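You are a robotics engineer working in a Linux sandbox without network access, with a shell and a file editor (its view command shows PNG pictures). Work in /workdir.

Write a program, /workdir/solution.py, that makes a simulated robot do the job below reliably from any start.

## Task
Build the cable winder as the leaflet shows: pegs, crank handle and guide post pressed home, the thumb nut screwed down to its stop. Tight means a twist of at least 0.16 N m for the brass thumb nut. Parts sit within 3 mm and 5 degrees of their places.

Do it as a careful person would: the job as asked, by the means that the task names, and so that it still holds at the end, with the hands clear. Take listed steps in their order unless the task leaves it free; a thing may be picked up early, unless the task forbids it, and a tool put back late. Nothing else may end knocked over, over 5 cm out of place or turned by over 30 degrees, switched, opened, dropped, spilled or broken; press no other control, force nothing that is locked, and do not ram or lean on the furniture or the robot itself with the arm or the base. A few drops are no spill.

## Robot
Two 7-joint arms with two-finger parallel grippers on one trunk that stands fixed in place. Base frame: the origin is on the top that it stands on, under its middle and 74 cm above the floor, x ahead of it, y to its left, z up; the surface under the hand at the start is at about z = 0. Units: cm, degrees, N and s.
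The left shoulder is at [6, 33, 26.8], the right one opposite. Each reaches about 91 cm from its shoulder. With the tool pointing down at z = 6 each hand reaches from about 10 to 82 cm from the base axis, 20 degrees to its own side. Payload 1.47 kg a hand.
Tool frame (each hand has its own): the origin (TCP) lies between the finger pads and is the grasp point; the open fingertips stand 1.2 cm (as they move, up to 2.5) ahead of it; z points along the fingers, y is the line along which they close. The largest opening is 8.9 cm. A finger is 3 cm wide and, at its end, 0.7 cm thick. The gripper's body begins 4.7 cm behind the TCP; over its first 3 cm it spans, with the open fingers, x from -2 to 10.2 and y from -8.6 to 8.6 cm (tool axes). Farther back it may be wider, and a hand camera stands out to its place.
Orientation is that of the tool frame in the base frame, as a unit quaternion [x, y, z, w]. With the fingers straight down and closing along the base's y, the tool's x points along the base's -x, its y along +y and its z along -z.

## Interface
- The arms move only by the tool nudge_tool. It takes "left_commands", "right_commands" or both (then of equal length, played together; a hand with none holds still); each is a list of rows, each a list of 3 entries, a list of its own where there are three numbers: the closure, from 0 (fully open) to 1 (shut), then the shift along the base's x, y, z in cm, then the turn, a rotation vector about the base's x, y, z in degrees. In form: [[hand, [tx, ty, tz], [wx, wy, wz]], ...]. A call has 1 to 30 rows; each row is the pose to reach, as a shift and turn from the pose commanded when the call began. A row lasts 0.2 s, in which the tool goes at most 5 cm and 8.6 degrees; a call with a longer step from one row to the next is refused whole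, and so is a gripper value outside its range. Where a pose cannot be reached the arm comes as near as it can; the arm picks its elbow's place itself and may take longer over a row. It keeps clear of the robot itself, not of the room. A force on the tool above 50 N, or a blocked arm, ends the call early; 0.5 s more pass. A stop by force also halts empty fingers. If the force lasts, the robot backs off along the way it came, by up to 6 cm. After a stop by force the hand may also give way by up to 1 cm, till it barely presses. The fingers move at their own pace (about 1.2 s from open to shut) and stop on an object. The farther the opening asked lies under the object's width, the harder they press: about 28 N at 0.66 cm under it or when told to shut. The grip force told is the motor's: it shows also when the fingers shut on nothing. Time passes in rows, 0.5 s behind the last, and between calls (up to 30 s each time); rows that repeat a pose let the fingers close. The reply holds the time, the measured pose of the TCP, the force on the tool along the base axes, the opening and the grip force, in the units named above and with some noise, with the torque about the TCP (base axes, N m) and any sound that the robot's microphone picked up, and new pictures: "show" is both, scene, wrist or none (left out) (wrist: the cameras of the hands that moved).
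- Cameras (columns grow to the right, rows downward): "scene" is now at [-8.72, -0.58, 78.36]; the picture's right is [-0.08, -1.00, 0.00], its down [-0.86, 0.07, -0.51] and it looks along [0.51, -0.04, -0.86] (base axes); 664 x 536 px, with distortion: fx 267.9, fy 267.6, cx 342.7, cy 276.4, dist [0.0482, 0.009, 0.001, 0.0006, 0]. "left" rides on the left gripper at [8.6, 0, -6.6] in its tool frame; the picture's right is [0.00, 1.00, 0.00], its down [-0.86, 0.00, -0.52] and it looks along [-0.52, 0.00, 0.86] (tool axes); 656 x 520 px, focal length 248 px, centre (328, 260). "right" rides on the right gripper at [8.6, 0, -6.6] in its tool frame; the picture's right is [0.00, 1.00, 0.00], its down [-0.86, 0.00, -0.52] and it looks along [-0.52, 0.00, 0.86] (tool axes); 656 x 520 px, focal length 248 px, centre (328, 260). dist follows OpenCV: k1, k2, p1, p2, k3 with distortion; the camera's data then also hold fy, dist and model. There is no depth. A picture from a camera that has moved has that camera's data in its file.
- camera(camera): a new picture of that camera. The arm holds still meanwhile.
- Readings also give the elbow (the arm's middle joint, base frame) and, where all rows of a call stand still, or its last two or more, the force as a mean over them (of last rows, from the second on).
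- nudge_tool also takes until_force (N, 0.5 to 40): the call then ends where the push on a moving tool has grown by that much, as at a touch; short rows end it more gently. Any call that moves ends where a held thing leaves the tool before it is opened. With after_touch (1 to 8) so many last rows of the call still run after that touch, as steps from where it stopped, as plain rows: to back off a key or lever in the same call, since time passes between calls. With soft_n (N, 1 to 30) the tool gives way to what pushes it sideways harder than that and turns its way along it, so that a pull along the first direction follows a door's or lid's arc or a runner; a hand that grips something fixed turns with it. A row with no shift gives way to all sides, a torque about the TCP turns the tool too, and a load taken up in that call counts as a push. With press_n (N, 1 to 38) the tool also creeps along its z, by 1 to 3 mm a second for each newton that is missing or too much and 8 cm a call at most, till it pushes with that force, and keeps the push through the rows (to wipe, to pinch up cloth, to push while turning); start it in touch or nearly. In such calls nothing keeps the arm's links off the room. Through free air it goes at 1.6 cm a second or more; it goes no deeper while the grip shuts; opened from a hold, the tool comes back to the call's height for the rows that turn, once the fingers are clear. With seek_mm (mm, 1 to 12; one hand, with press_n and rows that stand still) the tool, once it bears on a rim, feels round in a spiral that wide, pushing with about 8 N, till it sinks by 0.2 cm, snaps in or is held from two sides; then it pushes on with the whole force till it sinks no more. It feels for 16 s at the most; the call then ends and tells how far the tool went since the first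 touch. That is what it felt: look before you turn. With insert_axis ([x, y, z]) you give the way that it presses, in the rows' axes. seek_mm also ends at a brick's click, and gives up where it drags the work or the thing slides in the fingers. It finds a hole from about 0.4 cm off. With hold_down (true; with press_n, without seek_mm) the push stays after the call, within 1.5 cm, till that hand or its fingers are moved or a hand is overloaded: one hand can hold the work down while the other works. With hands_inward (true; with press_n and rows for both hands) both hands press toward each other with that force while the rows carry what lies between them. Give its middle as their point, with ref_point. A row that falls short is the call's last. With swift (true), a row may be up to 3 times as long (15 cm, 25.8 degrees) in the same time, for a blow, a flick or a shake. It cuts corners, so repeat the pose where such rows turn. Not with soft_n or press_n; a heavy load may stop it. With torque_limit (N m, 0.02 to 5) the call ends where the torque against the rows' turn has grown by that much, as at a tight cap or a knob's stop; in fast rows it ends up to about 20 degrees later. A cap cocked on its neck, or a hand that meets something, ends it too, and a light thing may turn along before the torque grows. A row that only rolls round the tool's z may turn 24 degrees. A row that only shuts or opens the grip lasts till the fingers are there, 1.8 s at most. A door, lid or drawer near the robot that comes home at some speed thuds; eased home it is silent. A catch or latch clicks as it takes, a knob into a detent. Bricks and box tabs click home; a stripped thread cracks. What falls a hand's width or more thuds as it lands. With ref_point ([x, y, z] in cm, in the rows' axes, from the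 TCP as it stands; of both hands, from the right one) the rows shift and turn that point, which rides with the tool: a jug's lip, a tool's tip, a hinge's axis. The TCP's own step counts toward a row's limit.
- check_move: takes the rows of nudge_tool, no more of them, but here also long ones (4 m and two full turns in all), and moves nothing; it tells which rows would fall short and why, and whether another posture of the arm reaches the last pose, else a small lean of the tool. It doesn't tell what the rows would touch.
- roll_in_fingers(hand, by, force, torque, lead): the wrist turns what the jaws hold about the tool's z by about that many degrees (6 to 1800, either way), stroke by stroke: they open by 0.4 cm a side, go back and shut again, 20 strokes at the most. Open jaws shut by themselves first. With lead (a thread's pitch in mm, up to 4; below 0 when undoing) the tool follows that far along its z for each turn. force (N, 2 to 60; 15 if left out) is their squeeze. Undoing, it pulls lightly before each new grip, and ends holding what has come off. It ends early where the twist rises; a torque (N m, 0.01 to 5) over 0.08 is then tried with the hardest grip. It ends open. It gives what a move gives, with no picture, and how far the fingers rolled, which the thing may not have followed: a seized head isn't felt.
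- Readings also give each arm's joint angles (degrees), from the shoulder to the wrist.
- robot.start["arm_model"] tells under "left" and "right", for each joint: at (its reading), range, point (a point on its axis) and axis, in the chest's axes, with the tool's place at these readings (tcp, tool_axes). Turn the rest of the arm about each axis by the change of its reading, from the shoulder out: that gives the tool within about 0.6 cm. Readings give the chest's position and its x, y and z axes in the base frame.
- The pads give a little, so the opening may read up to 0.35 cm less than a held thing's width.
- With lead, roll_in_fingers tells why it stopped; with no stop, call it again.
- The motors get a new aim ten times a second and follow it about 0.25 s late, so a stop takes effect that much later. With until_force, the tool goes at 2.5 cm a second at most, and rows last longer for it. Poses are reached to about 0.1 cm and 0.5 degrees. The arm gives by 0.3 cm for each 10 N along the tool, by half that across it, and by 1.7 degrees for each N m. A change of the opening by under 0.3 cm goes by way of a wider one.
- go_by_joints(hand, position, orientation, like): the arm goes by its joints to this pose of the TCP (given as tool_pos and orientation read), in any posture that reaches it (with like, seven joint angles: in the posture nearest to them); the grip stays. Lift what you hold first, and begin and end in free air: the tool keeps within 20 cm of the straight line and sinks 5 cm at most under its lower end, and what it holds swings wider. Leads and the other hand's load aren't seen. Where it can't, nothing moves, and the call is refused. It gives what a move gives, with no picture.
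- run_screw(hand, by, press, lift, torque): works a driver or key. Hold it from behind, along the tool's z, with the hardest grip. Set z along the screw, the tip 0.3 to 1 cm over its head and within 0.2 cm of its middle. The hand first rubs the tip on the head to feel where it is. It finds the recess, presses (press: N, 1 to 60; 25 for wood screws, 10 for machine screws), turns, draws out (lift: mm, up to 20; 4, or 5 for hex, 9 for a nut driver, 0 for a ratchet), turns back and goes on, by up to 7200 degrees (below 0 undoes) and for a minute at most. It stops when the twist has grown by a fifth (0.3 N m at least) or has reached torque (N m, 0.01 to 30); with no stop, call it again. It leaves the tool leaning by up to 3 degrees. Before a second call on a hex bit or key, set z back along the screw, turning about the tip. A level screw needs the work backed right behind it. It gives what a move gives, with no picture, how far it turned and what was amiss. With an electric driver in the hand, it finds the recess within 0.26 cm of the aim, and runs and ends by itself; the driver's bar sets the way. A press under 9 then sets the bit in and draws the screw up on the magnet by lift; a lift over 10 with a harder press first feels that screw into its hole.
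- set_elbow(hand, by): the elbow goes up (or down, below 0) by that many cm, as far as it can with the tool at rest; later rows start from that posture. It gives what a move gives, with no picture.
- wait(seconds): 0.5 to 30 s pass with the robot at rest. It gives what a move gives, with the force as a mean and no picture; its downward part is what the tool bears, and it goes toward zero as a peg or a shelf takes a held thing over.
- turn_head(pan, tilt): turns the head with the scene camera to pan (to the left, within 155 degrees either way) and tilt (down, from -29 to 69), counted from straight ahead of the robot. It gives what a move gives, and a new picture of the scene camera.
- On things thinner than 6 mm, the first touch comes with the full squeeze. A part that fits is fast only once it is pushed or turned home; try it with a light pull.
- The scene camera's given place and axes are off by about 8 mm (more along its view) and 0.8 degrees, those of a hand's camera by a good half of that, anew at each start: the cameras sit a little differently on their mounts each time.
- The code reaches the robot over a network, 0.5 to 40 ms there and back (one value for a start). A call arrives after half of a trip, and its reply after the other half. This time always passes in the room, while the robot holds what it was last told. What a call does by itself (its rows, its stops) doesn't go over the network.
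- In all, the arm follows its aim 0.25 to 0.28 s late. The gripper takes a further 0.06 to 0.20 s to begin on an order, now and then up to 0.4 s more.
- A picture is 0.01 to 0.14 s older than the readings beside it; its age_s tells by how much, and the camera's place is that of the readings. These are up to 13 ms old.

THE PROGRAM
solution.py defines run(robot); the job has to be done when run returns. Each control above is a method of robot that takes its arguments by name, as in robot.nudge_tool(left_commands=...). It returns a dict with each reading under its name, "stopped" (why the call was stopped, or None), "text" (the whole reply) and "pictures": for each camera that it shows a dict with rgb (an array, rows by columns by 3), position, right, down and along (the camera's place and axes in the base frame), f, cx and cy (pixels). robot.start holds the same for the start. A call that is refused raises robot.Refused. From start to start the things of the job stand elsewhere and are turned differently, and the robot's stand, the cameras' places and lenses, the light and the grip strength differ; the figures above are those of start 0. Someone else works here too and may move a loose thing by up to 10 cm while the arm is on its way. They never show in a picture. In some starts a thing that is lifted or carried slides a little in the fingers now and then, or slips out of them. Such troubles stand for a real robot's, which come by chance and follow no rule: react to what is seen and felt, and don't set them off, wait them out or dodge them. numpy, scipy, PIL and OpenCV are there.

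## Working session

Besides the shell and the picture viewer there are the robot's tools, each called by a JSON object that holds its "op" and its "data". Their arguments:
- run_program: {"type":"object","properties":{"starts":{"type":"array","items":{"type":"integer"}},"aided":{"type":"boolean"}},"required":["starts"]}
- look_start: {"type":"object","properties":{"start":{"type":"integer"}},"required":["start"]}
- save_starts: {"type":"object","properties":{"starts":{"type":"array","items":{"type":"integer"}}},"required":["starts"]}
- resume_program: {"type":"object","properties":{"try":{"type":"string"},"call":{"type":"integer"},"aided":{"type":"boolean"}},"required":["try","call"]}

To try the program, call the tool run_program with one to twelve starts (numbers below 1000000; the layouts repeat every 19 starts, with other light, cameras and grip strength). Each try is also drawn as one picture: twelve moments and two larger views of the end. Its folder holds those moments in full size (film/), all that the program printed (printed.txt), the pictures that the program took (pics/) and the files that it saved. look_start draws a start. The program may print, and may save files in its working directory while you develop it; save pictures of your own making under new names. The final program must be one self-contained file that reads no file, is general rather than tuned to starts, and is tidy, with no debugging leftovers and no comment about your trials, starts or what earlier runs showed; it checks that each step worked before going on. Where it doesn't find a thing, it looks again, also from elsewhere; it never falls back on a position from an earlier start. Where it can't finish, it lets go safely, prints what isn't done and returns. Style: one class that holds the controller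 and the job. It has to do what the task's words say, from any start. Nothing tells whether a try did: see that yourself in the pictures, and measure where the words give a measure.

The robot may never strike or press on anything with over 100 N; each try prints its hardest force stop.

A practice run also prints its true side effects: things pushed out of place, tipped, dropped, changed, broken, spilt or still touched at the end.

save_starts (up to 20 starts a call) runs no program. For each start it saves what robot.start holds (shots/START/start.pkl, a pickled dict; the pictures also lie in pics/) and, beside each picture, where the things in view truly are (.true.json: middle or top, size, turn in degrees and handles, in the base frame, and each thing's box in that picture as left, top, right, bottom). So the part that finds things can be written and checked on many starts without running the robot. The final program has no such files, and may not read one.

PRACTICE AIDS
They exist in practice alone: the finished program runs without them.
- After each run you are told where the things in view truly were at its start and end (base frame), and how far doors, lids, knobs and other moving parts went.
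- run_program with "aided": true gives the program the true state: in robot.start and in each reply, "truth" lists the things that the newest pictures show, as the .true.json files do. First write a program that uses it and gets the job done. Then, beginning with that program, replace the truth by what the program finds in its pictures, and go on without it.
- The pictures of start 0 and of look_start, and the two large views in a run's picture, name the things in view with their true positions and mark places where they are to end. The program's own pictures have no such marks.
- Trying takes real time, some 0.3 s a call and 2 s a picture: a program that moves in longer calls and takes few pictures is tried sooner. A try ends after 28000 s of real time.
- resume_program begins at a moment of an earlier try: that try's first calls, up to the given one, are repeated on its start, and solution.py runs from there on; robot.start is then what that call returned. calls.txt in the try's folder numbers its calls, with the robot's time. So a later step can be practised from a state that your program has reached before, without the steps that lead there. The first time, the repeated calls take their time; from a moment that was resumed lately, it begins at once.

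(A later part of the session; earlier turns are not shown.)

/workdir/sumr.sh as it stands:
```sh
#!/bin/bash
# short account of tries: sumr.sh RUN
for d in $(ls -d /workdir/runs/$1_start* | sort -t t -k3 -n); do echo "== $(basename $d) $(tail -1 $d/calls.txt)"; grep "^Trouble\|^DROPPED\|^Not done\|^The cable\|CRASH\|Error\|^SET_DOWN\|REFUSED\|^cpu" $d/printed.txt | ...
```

{"op": "run_program", "data": {"starts": [400,402,403,405,407,409,410,414,416,418], "aided": true}}

```text
start 400: the program ran to its end; ended at 1398 s after 680 calls; force stops 0; side effects: none; picture: runs/047_start400/film.png
truly, at the start (base frame, cm): winder foot middle [22.6, -1.8, 5.8], turned -97.0 degrees; orange bearing ring middle [34.1, 7.3, 0.6], turned 159.0 degrees; blue disc middle [18.8, 15.5, 1.6], turned 9.0 degrees; yellow disc middle [42.1, 17.7, 1.3], turned -140.0 degrees; winding peg middle [14.3, -22.8, 2.7], turned 157.0 degrees; winding peg middle [43.1, -17.7, 2.7], turned -173.0 degrees; winding peg middle [28.8, -13.1, 2.7], turned 119.0 degrees; brass thumb nut middle [47.4, -11.5, 0.7], turned -162.0 degrees; red crank handle middle [45.2, -30.3, 2.7], turned -128.0 degrees; black guide post middle [42.1, -11.6, 3.6], turned -120.0 degrees; cable winder leaflet middle [62.4, -4.0, 13.3], turned -90.0 degrees; peg block middle [31.5, -24.5, 0.9], turned -90.0 degrees; black fuse cap middle [41.5, 28.5, 1.3], turned 90.0 degrees; ceramic fuse middle [42.8, 35.5, 2.0], turned 90.0 degrees; purple cell middle [43.9, 41.5, 3.5], turned -90.0 degrees; purple cell middle [47.7, 41.5, 3.5], turned 90.0 degrees
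truly, at the end (base frame, cm): winder foot middle [22.6, -1.8, 5.8], turned -97.0 degrees; blue disc middle [22.9, 0.6, 4.6], turned -8.0 degrees; yellow disc middle [22.9, 0.6, 8.9], turned -98.0 degrees; winding peg middle [22.5, -2.4, 5.9], turned -144.0 degrees; winding peg middle [25.9, 0.2, 5.9], turned 126.0 degrees; winding peg middle [20.0, 1.0, 5.9], turned 136.0 degrees; brass thumb nut middle [22.9, 0.6, 10.9], turned -123.0 degrees; red crank handle middle [20.2, -1.5, 10.4], turned -14.0 degrees; black guide post middle [21.8, -7.7, 4.2], turned -98.0 degrees; silver battery charger middle [39.8, 51.0, 3.4], turned 90.0 degrees; plug block middle [42.8, 56.0, 1.8], turned -90.0 degrees; green blanking plug middle [39.8, 42.0, 2.4], turned 90.0 degrees; purple cell middle [43.9, 41.5, 3.5], turned -90.0 degrees; purple cell middle [47.7, 41.5, 3.5], turned 90.0 degrees; ceramic fuse middle [42.8, 35.5, 2.0], turned 90.0 degrees; charging bar leaflet middle [62.8, 54.0, 13.3], turned -90.0 degrees
n=13  snap
   673 t1387 nudge r 3 [21.84, -7.76, 7.42] F [1.1, -0.1, 0.1] w 2.79 0.1 e55  
   674 t1389 nudge r 7 [21.71, -7.93, 17.05] F [0.0, 0.4, -0.7] w 2.79 0.1 e52  
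   675 t1390 nudge r 1 [21.72, -7.93, 17.02] F [-0.4, 0.2, -0.3] w 2.79 0.0 e52 show=wrist  
  * is_seated ('post', True, array([-0.  , -0.01, -0.1 ,  0.  ])) ['0.98/90']
The post is mounted.
  * complete [22.95  0.58] -97.5 spool -98.5 ['0.98/90']
FINISH 
RECOVER 
   676 t1392 nudge r 3 [21.71, -7.93, 17.01] F [0.2, 0.4, 0.2] w 2.79 0.1 e52  
   677 t1392 nudge r 1 [21.77, -7.85, 17.55] F [-0.9, 0.8, -0.2] w 2.79 0.0 e52  
   679 t1397 nudge r 20 [31.22, -53.66, 29.42] F [0.9, 1.2, 0.6] w 2.79 0.2 e46  
   680 t1398 nudge r 2 [30.04, -55.94, 29.87] F [-0.3, 0.0, 0.2] w 2.79 0.0 e46  
The cable winder is built.
cpu 205

start 402: the program ran to its end; ended at 1129 s after 527 calls; force stops 0; side effects: none; picture: runs/047_start402/film.png
truly, at the start (base frame, cm): winder foot middle [23.4, 1.5, 5.8], turned 176.0 degrees; orange bearing ring middle [43.0, -0.2, 0.6], turned 53.0 degrees; blue disc middle [16.6, 17.3, 1.6], turned 8.0 degrees; yellow disc middle [35.9, 23.0, 1.3], turned -115.0 degrees; winding peg middle [9.8, -10.9, 2.7], turned -130.0 degrees; winding peg middle [34.3, -3.1, 2.7], turned -18.0 degrees; winding peg middle [15.2, -9.5, 2.7], turned 14.0 degrees; winding peg middle [28.5, 9.7, 2.7], turned -58.0 degrees; brass thumb nut middle [40.0, -26.1, 0.7], turned 173.0 degrees; red crank handle middle [44.3, -14.7, 2.7], turned 132.0 degrees; black guide post middle [29.7, -25.8, 0.9], turned -7.0 degrees; cable winder leaflet middle [57.4, 1.0, 13.3], turned -90.0 degrees; peg block middle [30.9, -14.9, 0.9], turned -87.0 degrees; black fuse cap middle [36.5, 33.5, 1.3], turned 90.0 degrees
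truly, at the end (base frame, cm): winder foot middle [23.4, 1.5, 5.8], turned 176.0 degrees; blue disc middle [25.9, 1.3, 4.6], turned -4.0 degrees; yellow disc middle [25.9, 1.3, 8.9], turned 176.0 degrees; winding peg middle [28.9, 1.1, 5.9], turned -106.0 degrees; winding peg middle [25.7, -1.7, 5.9], turned -25.0 degrees; winding peg middle [26.1, 4.3, 5.9], turned -120.0 degrees; winding peg middle [22.9, 1.5, 5.9], turned -41.0 degrees; brass thumb nut middle [25.8, 1.3, 10.9], turned -132.0 degrees; red crank handle middle [23.6, 3.9, 10.4], turned 175.0 degrees; black guide post middle [17.5, 1.9, 4.2], turned 18.0 degrees; silver battery charger middle [34.8, 56.0, 3.4], turned 90.0 degrees; green blanking plug middle [34.8, 47.0, 2.4], turned 90.0 degrees; purple cell middle [38.9, 46.5, 3.5], turned -90.0 degrees; plug block middle [37.8, 61.0, 1.8], turned -90.0 degrees; purple cell middle [42.7, 46.5, 3.5], turned 90.0 degrees; charging bar leaflet middle [57.8, 59.0, 13.3], turned -90.0 degrees
truly, parts that move: light switch rocker turns from -7 (shut) to 7 (open) degrees: 7 at the start, 7 to 7 on the way, 7 at the end
_n=13  snap
   520 t1116 nudge r 3 [16.08, 2.83, 8.17] F [0.3, -0.2, -0.6] w 2.75 0.1 e54  
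   521 t1118 nudge r 7 [16.16, 2.81, 17.09] F [0.0, -0.6, -0.2] w 2.75 0.0 e56  
   522 t1119 nudge r 1 [16.18, 2.82, 17.09] F [-0.8, 0.0, 0.0] w 2.75 0.0 e56 show=wrist  
  * is_seated ('post', True, array([0.01, 0.01, 0.1 , 0.  ])) ['0.87/107']
The post is mounted.
  * complete [25.98  1.3 ] 176.4 spool 176.6 ['0.87/107']
FINISH 
RECOVER 
   523 t1120 nudge r 3 [16.18, 2.81, 17.08] F [-0.4, -0.2, -0.1] w 2.75 0.1 e56  
   524 t1121 nudge r 1 [16.25, 2.7, 17.49] F [-0.4, -0.6, 0.8] w 2.75 0.1 e56  
   526 t1126 nudge r 20 [35.74, -30.94, 24.42] F [-0.7, -0.5, 0.4] w 2.75 0.1 e55  
   527 t1129 nudge r 15 [30.16, -56.09, 30.02] F [0.2, 0.6, -0.5] w 2.75 0.1 e55  
The cable winder is built.
cpu 157

start 403: the program ran to its end; ended at 1449 s after 707 calls; force stops 0; side effects: none; picture: runs/047_start403/film.png
truly, at the start (base frame, cm): winder foot middle [25.1, 1.1, 5.8], turned -100.0 degrees; orange bearing ring middle [46.2, 2.9, 0.6], turned -130.0 degrees; blue disc middle [26.1, 23.3, 1.6], turned 0.0 degrees; yellow disc middle [43.4, 13.3, 1.3], turned 123.0 degrees; winding peg middle [36.8, -3.4, 2.7], turned 94.0 degrees; winding peg middle [23.2, -36.9, 2.7], turned -179.0 degrees; winding peg middle [43.4, -4.6, 2.7], turned 159.0 degrees; winding peg middle [13.1, -8.9, 2.7], turned -87.0 degrees; brass thumb nut middle [17.8, -12.9, 0.7], turned 176.0 degrees; red crank handle middle [13.2, -15.4, 2.7], turned -4.0 degrees; black guide post middle [45.8, -24.6, 3.6], turned -134.0 degrees; peg block middle [31.5, -19.5, 0.9], turned -90.0 degrees; cable winder leaflet middle [62.3, 0.7, 13.3], turned -92.0 degrees; light switch rocker middle [73.5, -42.0, 45.3], turned to 7.0 degrees (shut -7.0, open 7.0); black fuse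 cap middle [41.5, 33.5, 1.3], turned 90.0 degrees
truly, at the end (base frame, cm): winder foot middle [25.1, 1.1, 5.8], turned -100.0 degrees; blue disc middle [25.6, 3.5, 4.6], turned -10.0 degrees; yellow disc middle [25.6, 3.5, 8.9], turned -100.0 degrees; winding peg middle [22.6, 4.0, 5.9], turned 67.0 degrees; winding peg middle [28.5, 2.9, 5.9], turned 175.0 degrees; winding peg middle [25.1, 0.5, 5.9], turned -67.0 degrees; brass thumb nut middle [25.5, 3.5, 10.9], turned 172.0 degrees; red crank handle middle [22.8, 1.6, 10.4], turned 8.0 degrees; black guide post middle [24.2, -4.9, 4.2], turned 173.0 degrees; silver battery charger middle [39.8, 56.0, 3.4], turned 90.0 degrees; green blanking plug middle [39.8, 47.0, 2.4], turned 90.0 degrees; purple cell middle [43.9, 46.5, 3.5], turned -90.0 degrees; plug block middle [42.8, 61.0, 1.8], turned -90.0 degrees; black fuse cap middle [41.5, 33.5, 1.3], turned 90.0 degrees; charging bar leaflet middle [62.8, 59.0, 13.3], turned -90.0 degrees
truly, parts that move: light switch rocker turns from -7 (shut) to 7 (open) degrees: 7 at the start, 7 to 7 on the way, 7 at the end
ss_n=13  snap
   700 t1436 nudge l 3 [23.17, -6.25, 8.17] F [-0.2, -0.4, -0.2] w 2.79 0.1 e48  
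   701 t1438 nudge l 7 [23.23, -6.12, 17.09] F [0.3, 1.2, 0.5] w 2.79 0.0 e51  
   702 t1439 nudge l 1 [23.21, -6.13, 17.07] F [1.6, 0.1, 0.3] w 2.79 0.2 e51 show=wrist  
  * is_seated ('post', True, array([0.  , 0.  , 0.03, 0.  ])) ['0.69/106']
The post is mounted.
  * complete [25.57  3.62] -99.5 spool -99.5 ['0.69/106']
FINISH 
RECOVER 
   703 t1441 nudge l 3 [23.21, -6.13, 17.07] F [-0.2, -1.0, 0.0] w 2.79 0.0 e51  
   704 t1441 nudge l 1 [23.2, -6.08, 17.49] F [0.1, -0.9, -0.2] w 2.79 0.1 e50  
   706 t1446 nudge l 20 [35.88, 38.2, 25.96] F [0.0, 0.4, 0.6] w 2.79 0.0 e53  
   707 t1448 nudge l 10 [30.07, 56.01, 30.13] F [-0.8, -0.1, 0.2] w 2.79 0.1 e54  
The cable winder is built.
cpu 179

start 405: the program ran to its end; ended at 1461 s after 675 calls; force stops 0; side effects: none; picture: runs/047_start405/film.png
truly, at the start (base frame, cm): winder foot middle [25.6, 2.2, 5.8], turned 130.0 degrees; orange bearing ring middle [43.3, -1.4, 0.6], turned -176.0 degrees; blue disc middle [27.5, 24.3, 1.6], turned 161.0 degrees; yellow disc middle [41.8, 23.7, 1.3], turned -98.0 degrees; winding peg middle [39.3, -8.5, 2.7], turned -41.0 degrees; winding peg middle [43.8, -9.6, 2.7], turned 138.0 degrees; winding peg middle [37.3, -0.5, 2.7], turned 111.0 degrees; winding peg middle [41.6, -26.8, 2.7], turned 161.0 degrees; brass thumb nut middle [41.0, 10.7, 0.7], turned 171.0 degrees; red crank handle middle [47.8, -15.0, 2.7], turned -100.0 degrees; black guide post middle [22.9, -10.8, 3.6], turned 76.0 degrees; peg block middle [31.5, -19.5, 0.9], turned -90.0 degrees; black fuse cap middle [41.5, 33.5, 1.3], turned 90.0 degrees; cable winder leaflet middle [62.6, -1.0, 13.3], turned -92.0 degrees; ceramic fuse middle [42.8, 40.5, 2.0], turned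 90.0 degrees; purple cell middle [43.9, 46.5, 3.5], turned -90.0 degrees
truly, at the end (base frame, cm): winder foot middle [25.6, 2.2, 5.8], turned 130.0 degrees; blue disc middle [27.1, 0.3, 4.6], turned 132.0 degrees; yellow disc middle [27.1, 0.3, 8.9], turned 131.0 degrees; winding peg middle [29.4, 2.2, 5.9], turned -16.0 degrees; winding peg middle [29.1, -2.0, 5.9], turned 140.0 degrees; winding peg middle [24.9, -1.7, 5.9], turned 119.0 degrees; winding peg middle [25.1, 2.5, 5.9], turned -140.0 degrees; brass thumb nut middle [27.1, 0.3, 10.9], turned -172.0 degrees; red crank handle middle [27.4, 3.7, 10.4], turned -58.0 degrees; black guide post middle [21.8, 6.8, 4.2], turned 85.0 degrees; silver battery charger middle [39.8, 56.0, 3.4], turned 90.0 degrees; green blanking plug middle [39.8, 47.0, 2.4], turned 90.0 degrees; purple cell middle [43.9, 46.5, 3.5], turned -90.0 degrees; plug block middle [42.8, 61.0, 1.8], turned -90.0 degrees; purple cell middle [47.7, 46.5, 3.5], turned 90.0 degrees; black fuse cap middle [41.5, 33.5, 1.3], turned 90.0 degrees
 press_n=13  snap
   668 t1448 nudge r 3 [21.87, 6.77, 7.46] F [-0.5, 0.4, 0.2] w 2.8 0.0 e55  
   669 t1450 nudge r 7 [21.88, 6.73, 17.07] F [-0.1, -0.2, 0.2] w 2.8 0.2 e56  
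   670 t1451 nudge r 1 [21.87, 6.73, 17.03] F [-0.3, -0.9, -0.4] w 2.8 0.1 e56 show=wrist  
  * is_seated ('post', True, array([-0.  , -0.  ,  0.08, -0.  ])) ['0.94/90']
The post is mounted.
  * complete [27.23  0.24] 129.1 spool 130.8 ['0.94/90']
FINISH 
RECOVER 
   671 t1453 nudge r 3 [21.87, 6.73, 17.03] F [-1.2, 0.4, 0.1] w 2.8 0.1 e56  
   672 t1454 nudge r 1 [21.86, 6.68, 17.51] F [0.5, -0.3, -0.1] w 2.8 0.0 e56  
   674 t1458 nudge r 20 [35.88, -32.31, 24.76] F [0.0, 0.3, -0.1] w 2.8 0.1 e54  
   675 t1461 nudge r 14 [30.13, -56.01, 30.02] F [0.1, -0.2, 0.8] w 2.8 0.1 e55  
The cable winder is built.
cpu 179

start 407: the program ran to its end; ended at 1743 s after 739 calls; force stops 0; side effects: cw peg3 on the floor; picture: runs/047_start407/film.png
truly, at the start (base frame, cm): winder foot middle [24.4, 1.9, 5.8], turned -83.0 degrees; orange bearing ring middle [36.0, -11.0, 0.6], turned -154.0 degrees; blue disc middle [18.0, 20.5, 1.6], turned 42.0 degrees; yellow disc middle [35.0, 22.6, 1.3], turned 137.0 degrees; winding peg middle [38.9, 4.1, 2.7], turned 89.0 degrees; winding peg middle [41.3, -23.9, 2.7], turned 86.0 degrees; winding peg middle [9.3, 4.4, 2.7], turned 159.0 degrees; winding peg middle [43.1, -14.9, 2.7], turned -85.0 degrees; brass thumb nut middle [10.2, -10.6, 0.7], turned 87.0 degrees; red crank handle middle [14.5, -14.2, 2.7], turned -118.0 degrees; black guide post middle [20.8, -30.7, 3.6], turned 140.0 degrees; peg block middle [26.5, -19.5, 0.9], turned -90.0 degrees; cable winder leaflet middle [57.2, 0.7, 13.3], turned -91.0 degrees; black fuse cap middle [36.5, 33.5, 1.3], turned 90.0 degrees; ceramic fuse middle [37.8, 40.5, 2.0], turned 90.0 degrees
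truly, at the end (base frame, cm): winder foot middle [24.4, 1.9, 5.8], turned -83.0 degrees; blue disc middle [24.1, 4.3, 4.6], turned 28.0 degrees; yellow disc middle [35.0, 22.6, 1.3], turned 137.0 degrees; winding peg middle [25.5, 1.6, 5.9], turned -140.0 degrees; winding peg middle [26.7, 5.7, 5.9], turned 156.0 degrees; winding peg middle [22.6, 7.0, 5.9], turned -157.0 degrees; brass thumb nut middle [10.2, -10.6, 0.7], turned 87.0 degrees; red crank handle middle [14.5, -14.2, 2.7], turned -118.0 degrees; black guide post middle [20.8, -30.7, 3.6], turned 140.0 degrees; silver battery charger middle [34.8, 56.0, 3.4], turned 90.0 degrees; green blanking plug middle [34.8, 47.0, 2.4], turned 90.0 degrees; purple cell middle [38.9, 46.5, 3.5], turned -90.0 degrees; plug block middle [37.8, 61.0, 1.8], turned -90.0 degrees; purple cell middle [42.7, 46.5, 3.5], turned 90.0 degrees; ceramic fuse middle [37.8, 40.5, 2.0], turned 90.0 degrees; charging bar leaflet middle [57.9, 59.0, 13.3], turned -90.0 degrees
truly, parts that move: light switch rocker turns from -7 (shut) to 7 (open) degrees: 7 at the start, 7 to 7 on the way, 7 at the end
.1 e48 show=wrist  
   734 t1706 nudge r 12 [23.99, -9.86, 23.1] F [0.7, 1.2, 0.2] w 0.6 0.1 e40  
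   735 t1706 nudge r 1 [23.99, -9.87, 23.08] F [0.8, -0.2, 0.4] w 0.6 0.0 e40 show=wrist  
  * is_seated ('peg', False, array([ 0.02, -0.03,  0.65,  0.  ])) ['0.13/922']
  * take_stock missing ['peg']; block[ 26.49 -19.5    0.  ] yellow[34.98 22.6   0.  ] post[ 20.73 -30.78   0.  ] handle[ 14.44 -14.3    0.  ] nut[ 10.22 -10.65   0.  ] ['0.16/807']
Trouble: no peg is found within reach.
FINISH 
RECOVER 
   736 t1737 nudge r 3 [23.99, -9.87, 23.09] F [0.2, 0.7, -0.4] w 0.6 0.0 e40  
   737 t1738 nudge r 1 [23.99, -9.87, 23.09] F [-0.2, 0.6, -0.6] w 0.6 0.2 e40  
   739 t1742 nudge r 18 [30.0, -55.99, 29.96] F [0.5, -1.0, -0.5] w 0.6 0.0 e55  
Not done: peg, yellow, nut, handle, post
cpu 2129

start 409: the program ran to its end; ended at 1015 s after 492 calls; force stops 0; side effects: none; picture: runs/047_start409/film.png
truly, at the start (base frame, cm): winder foot middle [16.9, -1.0, 5.8], turned -146.0 degrees; orange bearing ring middle [38.9, -5.2, 0.6], turned -59.0 degrees; blue disc middle [16.3, 22.3, 1.6], turned 82.0 degrees; yellow disc middle [30.1, 14.8, 1.3], turned 111.0 degrees; winding peg middle [44.4, -18.2, 2.7], turned 100.0 degrees; winding peg middle [11.3, -14.1, 2.7], turned -15.0 degrees; winding peg middle [28.5, -5.4, 2.7], turned -4.0 degrees; winding peg middle [15.7, -19.0, 2.7], turned 25.0 degrees; brass thumb nut middle [29.8, 4.9, 0.7], turned 49.0 degrees; red crank handle middle [11.3, -20.6, 2.7], turned -42.0 degrees; black guide post middle [38.0, -15.1, 3.6], turned -145.0 degrees; cable winder leaflet middle [55.3, 6.2, 13.3], turned -93.0 degrees; peg block middle [26.5, -19.5, 0.9], turned -90.0 degrees; black fuse cap middle [36.5, 33.5, 1.3], turned 90.0 degrees; ceramic fuse middle [37.8, 40.5, 2.0], turned 90.0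 degrees; purple cell middle [42.7, 46.5, 3.5], turned 90.0 degrees
truly, at the end (base frame, cm): winder foot middle [16.9, -1.0, 5.8], turned -146.0 degrees; blue disc middle [18.9, 0.4, 4.6], turned 124.0 degrees; yellow disc middle [18.9, 0.3, 8.9], turned -145.0 degrees; winding peg middle [21.4, 2.0, 5.9], turned 149.0 degrees; winding peg middle [16.4, -1.3, 5.9], turned -91.0 degrees; winding peg middle [17.3, 2.8, 5.9], turned 18.0 degrees; winding peg middle [20.6, -2.1, 5.9], turned -16.0 degrees; brass thumb nut middle [18.9, 0.3, 10.9], turned -166.0 degrees; red crank handle middle [15.6, 0.9, 10.4], turned -159.0 degrees; black guide post middle [12.0, -4.5, 4.2], turned -171.0 degrees; silver battery charger middle [34.8, 56.0, 3.4], turned 90.0 degrees; green blanking plug middle [34.8, 47.0, 2.4], turned 90.0 degrees; purple cell middle [38.9, 46.5, 3.5], turned -90.0 degrees; plug block middle [37.8, 61.0, 1.8], turned -90.0 degrees; purple cell middle [42.7, 46.5, 3.5], turned 90.0 degrees; charging bar leaflet middle [57.8, 59.0, 13.3], turned -90.0 degrees
n=13  snap
   485 t1004 nudge l 3 [11.94, -4.51, 7.48] F [0.7, 0.1, 0.7] w 2.79 0.1 e56  
   486 t1006 nudge l 7 [11.89, -4.44, 17.14] F [0.5, -0.3, -0.5] w 2.79 0.1 e55  
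   487 t1006 nudge l 1 [11.89, -4.46, 17.12] F [-0.5, 0.2, 0.1] w 2.79 0.1 e55 show=wrist  
  * is_seated ('post', True, array([ 0.  , -0.01,  0.01, -0.  ])) ['0.98/89']
The post is mounted.
  * complete [18.88  0.33] -145.6 spool -145.6 ['0.98/89']
FINISH 
RECOVER 
   488 t1008 nudge l 3 [11.89, -4.46, 17.12] F [0.2, 1.5, -1.0] w 2.79 0.0 e55  
   489 t1009 nudge l 1 [11.92, -4.5, 17.51] F [-0.6, -0.3, 0.2] w 2.79 0.1 e55  
   491 t1014 nudge l 20 [34.53, 46.4, 27.61] F [-0.1, 1.0, 1.5] w 2.79 0.0 e54  
   492 t1015 nudge l 4 [29.91, 55.96, 29.97] F [-0.1, 0.0, -0.1] w 2.79 0.0 e55  
The cable winder is built.
cpu 143

start 410: the program ran to its end; ended at 1447 s after 742 calls; force stops 0; side effects: none; picture: runs/047_start410/film.png
truly, at the start (base frame, cm): winder foot middle [18.9, 0.1, 5.8], turned 12.0 degrees; orange bearing ring middle [34.2, 8.6, 0.6], turned -123.0 degrees; blue disc middle [24.3, 14.1, 1.6], turned -9.0 degrees; yellow disc middle [38.1, 19.1, 1.3], turned -100.0 degrees; winding peg middle [40.7, 10.4, 2.7], turned -95.0 degrees; winding peg middle [31.7, -29.0, 2.7], turned 108.0 degrees; winding peg middle [18.0, -9.4, 2.7], turned 44.0 degrees; winding peg middle [32.3, 0.3, 2.7], turned -145.0 degrees; brass thumb nut middle [43.1, 0.0, 0.7], turned -179.0 degrees; red crank handle middle [7.5, -15.5, 2.7], turned -74.0 degrees; black guide post middle [11.3, -20.2, 3.6], turned 110.0 degrees; peg block middle [26.5, -19.5, 0.9], turned -90.0 degrees; cable winder leaflet middle [57.0, 4.9, 13.3], turned -90.0 degrees; black fuse cap middle [36.5, 33.5, 1.3], turned 90.0 degrees; ceramic fuse middle [37.8, 40.5, 2.0], turned 90.0 degrees; purple cell middle [38.9, 46.5, 3.5], turned -90.0 degrees
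truly, at the end (base frame, cm): winder foot middle [18.9, 0.1, 5.8], turned 12.0 degrees; blue disc middle [16.5, -0.4, 4.6], turned 12.0 degrees; yellow disc middle [16.5, -0.4, 8.9], turned 13.0 degrees; winding peg middle [19.4, 0.2, 5.9], turned -125.0 degrees; winding peg middle [15.9, 2.6, 5.9], turned 118.0 degrees; winding peg middle [13.6, -1.0, 5.9], turned 138.0 degrees; winding peg middle [17.1, -3.3, 5.8], turned -159.0 degrees; brass thumb nut middle [16.6, -0.4, 10.9], turned -148.0 degrees; red crank handle middle [19.4, -2.2, 10.4], turned 111.0 degrees; black guide post middle [24.8, 1.4, 4.2], turned 133.0 degrees; silver battery charger middle [34.8, 56.0, 3.4], turned 90.0 degrees; green blanking plug middle [34.8, 47.0, 2.4], turned 90.0 degrees; purple cell middle [38.9, 46.5, 3.5], turned -90.0 degrees; plug block middle [37.8, 61.0, 1.8], turned -90.0 degrees; purple cell middle [42.7, 46.5, 3.5], turned 90.0 degrees; charging bar leaflet middle [57.8, 59.0, 13.3], turned -90.0 degrees
uch 
   735 t1435 nudge l 8 [25.11, 1.54, 7.82] F [-1.7, 2.2, 10.6] w 1.77 19.0 e56 press_n=13  snap
   736 t1437 nudge l 3 [25.1, 1.54, 7.82] F [0.4, 0.6, 0.5] w 2.71 0.0 e56  
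   737 t1439 nudge l 7 [25.0, 1.55, 17.19] F [0.1, 0.0, -0.4] w 2.71 0.0 e57  
   738 t1440 nudge l 1 [24.96, 1.56, 17.15] F [1.0, -1.1, -0.1] w 2.71 0.2 e56 show=wrist  
  * is_seated ('post', True, array([-0.02,  0.03, -0.06,  0.  ])) ['0.55/97']
The post is mounted.
  * complete [16.46 -0.41] 12.2 spool 12.1 ['0.55/97']
FINISH 
RECOVER 
   739 t1442 nudge l 3 [24.96, 1.56, 17.15] F [0.1, 0.0, -0.6] w 2.71 0.0 e57  
   740 t1442 nudge l 1 [25.02, 1.59, 17.52] F [0.4, 0.4, -0.1] w 2.71 0.0 e57  
   742 t1447 nudge l 19 [29.92, 55.87, 29.89] F [-0.3, -0.4, -0.2] w 2.71 0.2 e51  
The cable winder is built.
cpu 220

start 414: the program ran to its end; ended at 1133 s after 524 calls; force stops 0; side effects: none; picture: runs/047_start414/film.png
truly, at the start (base frame, cm): winder foot middle [26.3, 2.1, 5.8], turned -89.0 degrees; orange bearing ring middle [15.6, -2.9, 0.6], turned 60.0 degrees; blue disc middle [9.8, 19.9, 1.6], turned 58.0 degrees; yellow disc middle [29.6, 20.5, 1.3], turned 115.0 degrees; winding peg middle [34.2, -6.9, 2.7], turned 165.0 degrees; winding peg middle [27.7, -29.8, 0.7], turned -179.0 degrees; winding peg middle [8.6, -18.7, 2.7], turned -176.0 degrees; winding peg middle [14.1, -15.4, 2.7], turned -161.0 degrees; brass thumb nut middle [35.8, -1.6, 0.7], turned 71.0 degrees; red crank handle middle [40.1, -18.8, 2.7], turned 42.0 degrees; black guide post middle [7.9, -5.0, 3.6], turned -58.0 degrees; peg block middle [26.5, -19.5, 0.9], turned -90.0 degrees; cable winder leaflet middle [56.7, 2.7, 13.3], turned -90.0 degrees; black fuse cap middle [36.5, 33.5, 1.3], turned 90.0 degrees
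truly, at the end (base frame, cm): winder foot middle [26.3, 2.1, 5.8], turned -89.0 degrees; blue disc middle [26.3, 4.5, 4.6], turned 91.0 degrees; yellow disc middle [26.3, 4.5, 8.9], turned -89.0 degrees; winding peg middle [26.4, 1.5, 5.9], turned -180.0 degrees; winding peg middle [29.3, 4.6, 5.9], turned 171.0 degrees; winding peg middle [23.3, 4.5, 5.9], turned -143.0 degrees; brass thumb nut middle [26.2, 4.5, 10.9], turned 66.0 degrees; red crank handle middle [24.0, 2.1, 10.4], turned 85.0 degrees; black guide post middle [26.4, -4.0, 4.2], turned -58.0 degrees; silver battery charger middle [34.8, 56.0, 3.4], turned 90.0 degrees; green blanking plug middle [34.8, 47.0, 2.4], turned 90.0 degrees; purple cell middle [38.9, 46.5, 3.5], turned -90.0 degrees; plug block middle [37.8, 61.0, 1.8], turned -90.0 degrees; purple cell middle [42.7, 46.5, 3.5], turned 90.0 degrees; charging bar leaflet middle [57.9, 59.0, 13.3], turned -90.0 degrees; black fuse cap middle [36.5, 33.5, 1.3], turned 90.0 degrees
truly, parts that move: light switch rocker turns from -7 (shut) to 7 (open) degrees: 7 at the start, 7 to 7 on the way, 7 at the end
press_n=13  snap
   517 t1121 nudge l 3 [26.4, -4.01, 7.39] F [0.1, -0.1, -0.1] w 2.8 0.1 e55  
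   518 t1123 nudge l 7 [26.15, -3.82, 16.88] F [-0.1, 0.0, -0.6] w 2.8 0.0 e57  
   519 t1124 nudge l 1 [26.15, -3.83, 16.86] F [0.4, 0.7, 0.4] w 2.8 0.0 e56 show=wrist  
  * is_seated ('post', True, array([ 0.  , -0.  , -0.15, -0.  ])) ['0.79/79']
The post is mounted.
  * complete [26.26  4.57] -88.9 spool -88.9 ['0.79/79']
FINISH 
RECOVER 
   520 t1126 nudge l 3 [26.15, -3.83, 16.86] F [0.1, -0.5, 0.1] w 2.8 0.1 e56  
   521 t1126 nudge l 1 [26.28, -3.83, 17.51] F [-0.2, 0.2, 0.0] w 2.8 0.1 e56  
   523 t1132 nudge l 20 [31.19, 53.4, 29.65] F [-0.2, -0.4, -0.6] w 2.8 0.2 e54  
   524 t1133 nudge l 2 [30.09, 56.05, 29.98] F [-0.4, -0.8, -0.4] w 2.8 0.1 e54  
The cable winder is built.
cpu 193

start 416: the program ran to its end; ended at 1240 s after 584 calls; force stops 0; side effects: none; picture: runs/047_start416/film.png
truly, at the start (base frame, cm): winder foot middle [30.2, -0.7, 5.8], turned -162.0 degrees; orange bearing ring middle [31.5, 14.5, 0.6], turned 67.0 degrees; blue disc middle [12.5, 17.1, 1.6], turned 75.0 degrees; yellow disc middle [35.9, 23.9, 1.3], turned -85.0 degrees; winding peg middle [39.9, -12.0, 2.7], turned 17.0 degrees; winding peg middle [26.6, -30.0, 2.7], turned 139.0 degrees; winding peg middle [49.8, -23.8, 2.7], turned 106.0 degrees; winding peg middle [33.1, -9.9, 0.7], turned 1.0 degrees; brass thumb nut middle [44.4, -3.8, 0.7], turned -95.0 degrees; red crank handle middle [16.5, -18.1, 2.7], turned -90.0 degrees; black guide post middle [15.4, -21.8, 3.6], turned -178.0 degrees; cable winder leaflet middle [61.3, 6.1, 13.3], turned -95.0 degrees; peg block middle [31.5, -19.5, 0.9], turned -90.0 degrees; black fuse cap middle [41.5, 33.5, 1.3], turned 90.0 degrees; ceramic fuse middle [42.8, 40.5, 2.0], turned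 90.0 degrees
truly, at the end (base frame, cm): winder foot middle [30.2, -0.9, 5.8], turned -163.0 degrees; blue disc middle [32.5, -0.2, 4.6], turned 19.0 degrees; yellow disc middle [32.5, -0.2, 8.9], turned -161.0 degrees; winding peg middle [35.4, 0.8, 5.9], turned 49.0 degrees; winding peg middle [33.5, -3.0, 5.9], turned 139.0 degrees; winding peg middle [29.7, -1.2, 5.9], turned -16.0 degrees; brass thumb nut middle [32.5, -0.2, 10.9], turned -81.0 degrees; red crank handle middle [29.4, 1.3, 10.4], turned 43.0 degrees; black guide post middle [24.5, -2.6, 4.2], turned -74.0 degrees; silver battery charger middle [39.8, 56.0, 3.4], turned 90.0 degrees; green blanking plug middle [39.8, 47.0, 2.4], turned 90.0 degrees; purple cell middle [43.9, 46.5, 3.5], turned -90.0 degrees; plug block middle [42.8, 61.0, 1.8], turned -90.0 degrees; purple cell middle [47.7, 46.5, 3.5], turned 90.0 degrees; ceramic fuse middle [42.8, 40.5, 2.0], turned 90.0 degrees; black fuse cap middle [41.5, 33.5, 1.3], turned 90.0 degrees
ap
   577 t1227 nudge r 3 [23.21, -1.37, 8.18] F [-0.4, 0.4, 0.1] w 2.77 0.1 e55  
   578 t1229 nudge r 7 [23.28, -1.64, 17.06] F [0.2, -0.3, -0.7] w 2.77 0.1 e57  
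   579 t1230 nudge r 1 [23.3, -1.62, 17.05] F [0.5, 0.0, -0.1] w 2.77 0.0 e56 show=wrist  
  * is_seated ('post', True, array([ 0.02,  0.02, -0.  ,  0.  ])) ['0.89/106']
The post is mounted.
  * complete [32.73 -0.22] -163.1 spool -160.4 ['0.89/106']
FINISH 
RECOVER 
   580 t1232 nudge r 3 [23.3, -1.62, 17.05] F [-0.5, -0.6, 0.2] w 2.77 0.0 e56  
   581 t1232 nudge r 1 [23.19, -1.53, 17.48] F [0.0, -0.1, -0.1] w 2.77 0.1 e56  
   583 t1237 nudge r 20 [36.01, -33.95, 24.93] F [-0.2, -0.1, -0.4] w 2.77 0.1 e51  
   584 t1240 nudge r 14 [30.03, -55.88, 30.08] F [-1.0, 0.2, 0.2] w 2.77 0.1 e48  
The cable winder is built.
cpu 147

start 418: the program ran to its end; ended at 1497 s after 696 calls; force stops 0; side effects: none; picture: runs/047_start418/film.png
truly, at the start (base frame, cm): winder foot middle [32.9, -4.5, 5.8], turned -105.0 degrees; orange bearing ring middle [21.5, 5.0, 0.6], turned -130.0 degrees; blue disc middle [18.6, 13.9, 1.6], turned 94.0 degrees; yellow disc middle [33.5, 13.2, 1.3], turned -67.0 degrees; winding peg middle [15.9, -20.3, 2.7], turned 177.0 degrees; winding peg middle [39.0, -16.5, 2.7], turned 4.0 degrees; winding peg middle [21.9, -21.5, 2.7], turned -85.0 degrees; winding peg middle [19.5, -30.3, 2.7], turned 29.0 degrees; brass thumb nut middle [28.7, 25.9, 0.7], turned 137.0 degrees; red crank handle middle [39.2, -31.5, 2.7], turned 130.0 degrees; black guide post middle [14.7, -5.5, 3.6], turned 97.0 degrees; peg block middle [31.5, -24.5, 0.9], turned -90.0 degrees; black fuse cap middle [41.5, 28.5, 1.3], turned 90.0 degrees; cable winder leaflet middle [61.3, -5.8, 13.3], turned -89.0 degrees; ceramic fuse middle [42.8, 35.5, 2.0], turned 90.0 degrees; purple cell middle [43.9, 41.5, 3.5], turned -90.0 degrees
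truly, at the end (base frame, cm): winder foot middle [32.9, -4.5, 5.8], turned -105.0 degrees; blue disc middle [33.5, -2.2, 4.6], turned 76.0 degrees; yellow disc middle [33.6, -2.1, 8.9], turned -104.0 degrees; winding peg middle [34.3, 0.8, 5.9], turned -159.0 degrees; winding peg middle [30.7, -1.4, 5.9], turned 86.0 degrees; winding peg middle [32.9, -5.0, 5.9], turned -74.0 degrees; winding peg middle [36.5, -2.9, 5.9], turned -103.0 degrees; brass thumb nut middle [33.5, -2.2, 10.9], turned 115.0 degrees; red crank handle middle [30.7, -3.9, 10.4], turned 177.0 degrees; black guide post middle [31.3, -10.3, 4.2], turned -108.0 degrees; silver battery charger middle [39.8, 51.0, 3.4], turned 90.0 degrees; plug block middle [42.8, 56.0, 1.8], turned -90.0 degrees; green blanking plug middle [39.8, 42.0, 2.4], turned 90.0 degrees; purple cell middle [43.9, 41.5, 3.5], turned -90.0 degrees; purple cell middle [47.7, 41.5, 3.5], turned 90.0 degrees; ceramic fuse middle [42.8, 35.5, 2.0], turned 90.0 degrees
 8 [32.67, -11.17, 8.14] F [-0.7, -0.6, 12.6] w 1.76 20.2 e55 press_n=13  snap
   690 t1488 nudge r 3 [32.68, -11.18, 8.14] F [-0.4, -0.6, -0.4] w 2.78 0.1 e55  
   691 t1490 nudge r 7 [32.51, -11.32, 17.02] F [-0.8, 0.2, -0.6] w 2.78 0.0 e57  
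   692 t1491 nudge r 1 [32.52, -11.32, 16.97] F [-1.1, 0.0, 1.0] w 2.78 0.1 e57 show=wrist  
  * is_seated ('post', True, array([-0.  , -0.01,  0.01,  0.  ])) ['0.87/105']
The post is mounted.
  * complete [33.48 -2.04] -105.3 spool -103.8 ['0.87/105']
FINISH 
RECOVER 
   693 t1492 nudge r 3 [32.51, -11.33, 16.97] F [-0.7, 0.4, -0.4] w 2.78 0.0 e57  
   694 t1493 nudge r 1 [32.48, -11.34, 17.45] F [-0.7, 0.3, 0.1] w 2.78 0.1 e56  
   696 t1497 nudge r 15 [30.12, -55.96, 30.05] F [-0.4, 0.3, -0.8] w 2.78 0.0 e50  
The cable winder is built.
cpu 365
```

```bash
cd /workdir; ./sumr.sh 047 | grep -v "test drop" | cut -c1-170
```

```text
== 047_start400 680 1398.0 s nudge_tool
      1 DROPPED ring at [26.12  1.52 17.34] [(array([34.3,  7.5,  0.6]), 0)]
      1 DROPPED peg at [27.8  -1.25 19.2 ] [(array([ 14.3, -22.8,   2.7]), 0), (array([35.2, -6.6,  2.7]), 0), (array([ 28.8, -13.1,   2.7]), 0), (array([ 24.2, -33.8,   
      1 DROPPED peg at [ 30.69 -21.46  19.53] [(array([ 14.3, -22.8,   2.7]), 0), (array([22.5, -2.4,  5.9]), 0), (array([25.8,  0.2,  5.9]), 0), (array([ 23.9, -29.6,   
      1 SET_DOWN 
      1 DROPPED peg at [ 27.86 -24.66  17.45] [(array([23.3,  3.5,  5.9]), 1), (array([22.4, -2.4,  5.9]), 0), (array([25.8,  0.1,  5.9]), 0), (array([ 18.9, -28.5,   0.7
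      1 SET_DOWN 
      1 DROPPED nut at [38.48 -4.92 17.38] [(array([ 47.4, -11.5,   0.7]), 0)]
      1 DROPPED handle at [22.16 -1.46 19.57] []
      1 SET_DOWN 
      1 The cable winder is built.
      1 cpu 205
   seeks 2, aligns 20
== 047_start402 527 1129.3 s nudge_tool
      1 DROPPED ring at [28.57  0.74 17.61] [(array([41.2, -0.5,  0.6]), 0)]
      1 DROPPED peg at [25.06 -4.11 19.19] [(array([  9.8, -10.9,   2.7]), 0), (array([34.3, -3.1,  2.7]), 0), (array([19.9, -9.9,  0.7]), 90), (array([22.9,  1.8,  5.9])
      1 DROPPED nut at [ 36.87 -13.71  17.4 ] [(array([34.8, -9.5,  2.5]), 180)]
      2 SET_DOWN 
      1 The cable winder is built.
      1 cpu 157
   seeks 4, aligns 20
== 047_start403 707 1448.5 s nudge_tool
      1 DROPPED ring at [28.21  2.99 17.37] [(array([39. ,  3.1,  0.6]), 180)]
      1 DROPPED peg at [26.58  2.3  18.9 ] [(array([36.9, -3.4,  2.7]), 0), (array([ 23.2, -36.9,   2.7]), 0), (array([28.5,  3.1,  5.9]), 1), (array([13.1, -8.9,  2.7]),
      1 DROPPED peg at [27.1   4.16 19.46] [(array([22.6,  3.8,  5.9]), 0), (array([ 51.3, -12.1,   0.7]), 90), (array([28.5,  3.2,  5.9]), 0), (array([25.3,  0.5,  5.9])
      1 SET_DOWN 
      1 DROPPED nut at [25.53  3.54 17.66] [(array([14.4,  0.4,  0.7]), 180)]
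      1 SET_DOWN 
      1 Trouble: the nut isn't where it was.
      1 Trouble: the right hand was stopped in row 8 (right hand): the held thing left the tool; the commanded pose is now the measured one.
      1 DROPPED post at [24.14 -4.92 21.16] [(array([45.6, -4.3,  0.9]), 86)]
      1 The cable winder is built.
      1 cpu 179
   seeks 3, aligns 20
== 047_start405 675 1461.4 s nudge_tool
      1 DROPPED ring at [27.49  0.42 17.46] [(array([44.6,  7.9,  1.3]), 90)]
      1 SET_DOWN 
      1 DROPPED peg at [29.21 -2.29 19.19] [(array([29.6,  2.2,  5.9]), 2), (array([35.8, -5.8,  0.7]), 90), (array([37.3, -0.5,  2.7]), 0), (array([25.3,  2.7,  5.9]), 1
      1 SET_DOWN 
      1 DROPPED peg at [36.57 -2.22 17.39] [(array([29.4,  2.4,  5.9]), 1), (array([37.7, -5.7,  0.7]), 90), (array([25. , -1.7,  5.9]), 0), (array([25.1,  2.6,  5.9]), 1
      1 SET_DOWN 
      1 DROPPED nut at [33.94  5.83 17.54] [(array([12.9, 16.1,  0.7]), 180)]
      1 Trouble: the right hand fell short.
      2 SET_DOWN 
      1 The cable winder is built.
      1 cpu 179
   seeks 1, aligns 20
== 047_start407 739 1742.5 s nudge_tool
      1 DROPPED peg at [24.44  1.27 19.26] [(array([ 44.7, -13.1,   0.7]), 90), (array([ 41.3, -23.9,   2.7]), 0), (array([9.3, 4.4, 2.7]), 0), (array([ 44.5, -17. ,   0.
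      1 SET_DOWN 
      1 Trouble: the peg isn't seen at its seat.
      1 Trouble: the peg isn't where it was.
      7 Trouble: no peg is found within reach.
      1 Not done: peg, yellow, nut, handle, post
      1 cpu 2129
   seeks 2, aligns 12
== 047_start409 492 1015.1 s nudge_tool
      1 DROPPED ring at [29.   -1.3  17.58] [(array([36.8, -3.6,  0.6]), 0)]
      1 DROPPED peg at [16.27 -1.13 18.99] [(array([21.4,  1.9,  5.9]), 1), (array([25.6,  4.3,  0.7]), 90), (array([17.3,  2.9,  5.8]), 0), (array([ 15.7, -19. ,   2.7])
      1 DROPPED nut at [25.85  1.97 17.45] [(array([ 24.9, -10. ,   0.7]), 0)]
      1 The cable winder is built.
      1 cpu 143
   seeks 2, aligns 20
== 047_start410 742 1446.7 s nudge_tool
      1 DROPPED ring at [24.13 -0.91 17.47] [(array([31.5,  6.6,  0.6]), 0)]
      1 DROPPED peg at [19.48  0.34 19.02] [(array([40.7, 10.4,  2.7]), 0), (array([ 31.7, -29. ,   2.7]), 0), (array([18. , -9.4,  2.7]), 0), (array([31.3,  0.2,  2.7]),
      1 DROPPED peg at [23.95 -3.14 19.04] [(array([19.5, -0.1,  5.9]), 1), (array([ 31.7, -29. ,   2.7]), 0), (array([26.2, -8.1,  0.7]), 90), (array([16.8, -3.4,  5.9])
      1 SET_DOWN 
      1 DROPPED peg at [31.45 -5.09 18.43] [(array([19.6, -0.2,  5.9]), 0), (array([16.3,  2.6,  5.9]), 2), (array([24.7, -5.4,  0.7]), 90), (array([16.8, -3.4,  5.9]), 0
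      2 SET_DOWN 
      1 DROPPED handle at [19.59 -3.17 20.03] [(array([22.5, -9.5,  0.8]), 90)]
      1 SET_DOWN 
      1 The cable winder is built.
      1 cpu 220
   seeks 1, aligns 24
== 047_start414 524 1132.8 s nudge_tool
      1 DROPPED peg at [29.23  4.69 19.33] [(array([26.4,  1.5,  5.9]), 1), (array([ 27.7, -29.8,   0.7]), 90), (array([  8.6, -18.7,   2.7]), 0), (array([24.2, -1.9,  2.
      1 SET_DOWN 
      1 DROPPED peg at [31.27  4.19 17.47] [(array([26.4,  1.5,  5.9]), 1), (array([29.3,  4.6,  5.9]), 0), (array([23.2,  4.4,  5.9]), 1), (array([ 44.3, -13.8,   0.7]),
      1 SET_DOWN 
      1 DROPPED nut at [28.49  3.05 17.54] [(array([35.8, -1.7,  0.7]), 0)]
      1 The cable winder is built.
      1 cpu 193
   seeks 2, aligns 20
== 047_start416 584 1240.2 s nudge_tool
      1 DROPPED ring at [32.39 -0.27 17.56] [(array([31.2,  9.3,  0.6]), 0)]
      1 SET_DOWN 
      1 Trouble: the nut isn't where it was.
      1 DROPPED handle at [29.79  2.03 19.87] [(array([36.9, -6.8,  0.8]), 90)]
      1 SET_DOWN 
      1 DROPPED post at [24.46 -2.7  21.  ] [(array([ 26.7, -11.9,   0.9]), 86)]
      1 SET_DOWN 
      1 The cable winder is built.
      1 cpu 147
   seeks 2, aligns 20
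== 047_start418 696 1496.8 s nudge_tool
      1 DROPPED ring at [32.95 -2.55 17.59] [(array([25.8,  5.2,  0.6]), 0)]
      1 DROPPED peg at [34.56  1.03 19.13] [(array([ 15.9, -20.3,   2.7]), 0), (array([ 39.3, -12.1,   0.7]), 90), (array([ 21.9, -21.5,   2.7]), 0), (array([ 19.5, -30.3
      1 DROPPED peg at [34.11  1.54 19.48] [(array([29.5, -8.3,  4.5]), 0), (array([ 39.3, -12.1,   0.7]), 90), (array([33. , -5.2,  5.9]), 2), (array([ 19.5, -30.3,   2.
      1 DROPPED peg at [ 34.84 -13.91  19.66] [(array([34.2,  0.8,  5.9]), 2), (array([ 39.3, -12.1,   0.7]), 90), (array([33. , -5.1,  5.9]), 0), (array([ 27.6, -13.9,  
      1 SET_DOWN 
      1 DROPPED nut at [31.8  18.53 17.52] [(array([28.9, 26.1,  0.9]), 19)]
      1 DROPPED post at [ 31.26 -10.41  21.34] [(array([32.8, -9.3,  2.7]), 86)]
      1 The cable winder is built.
      1 cpu 365
   seeks 3, aligns 20
```

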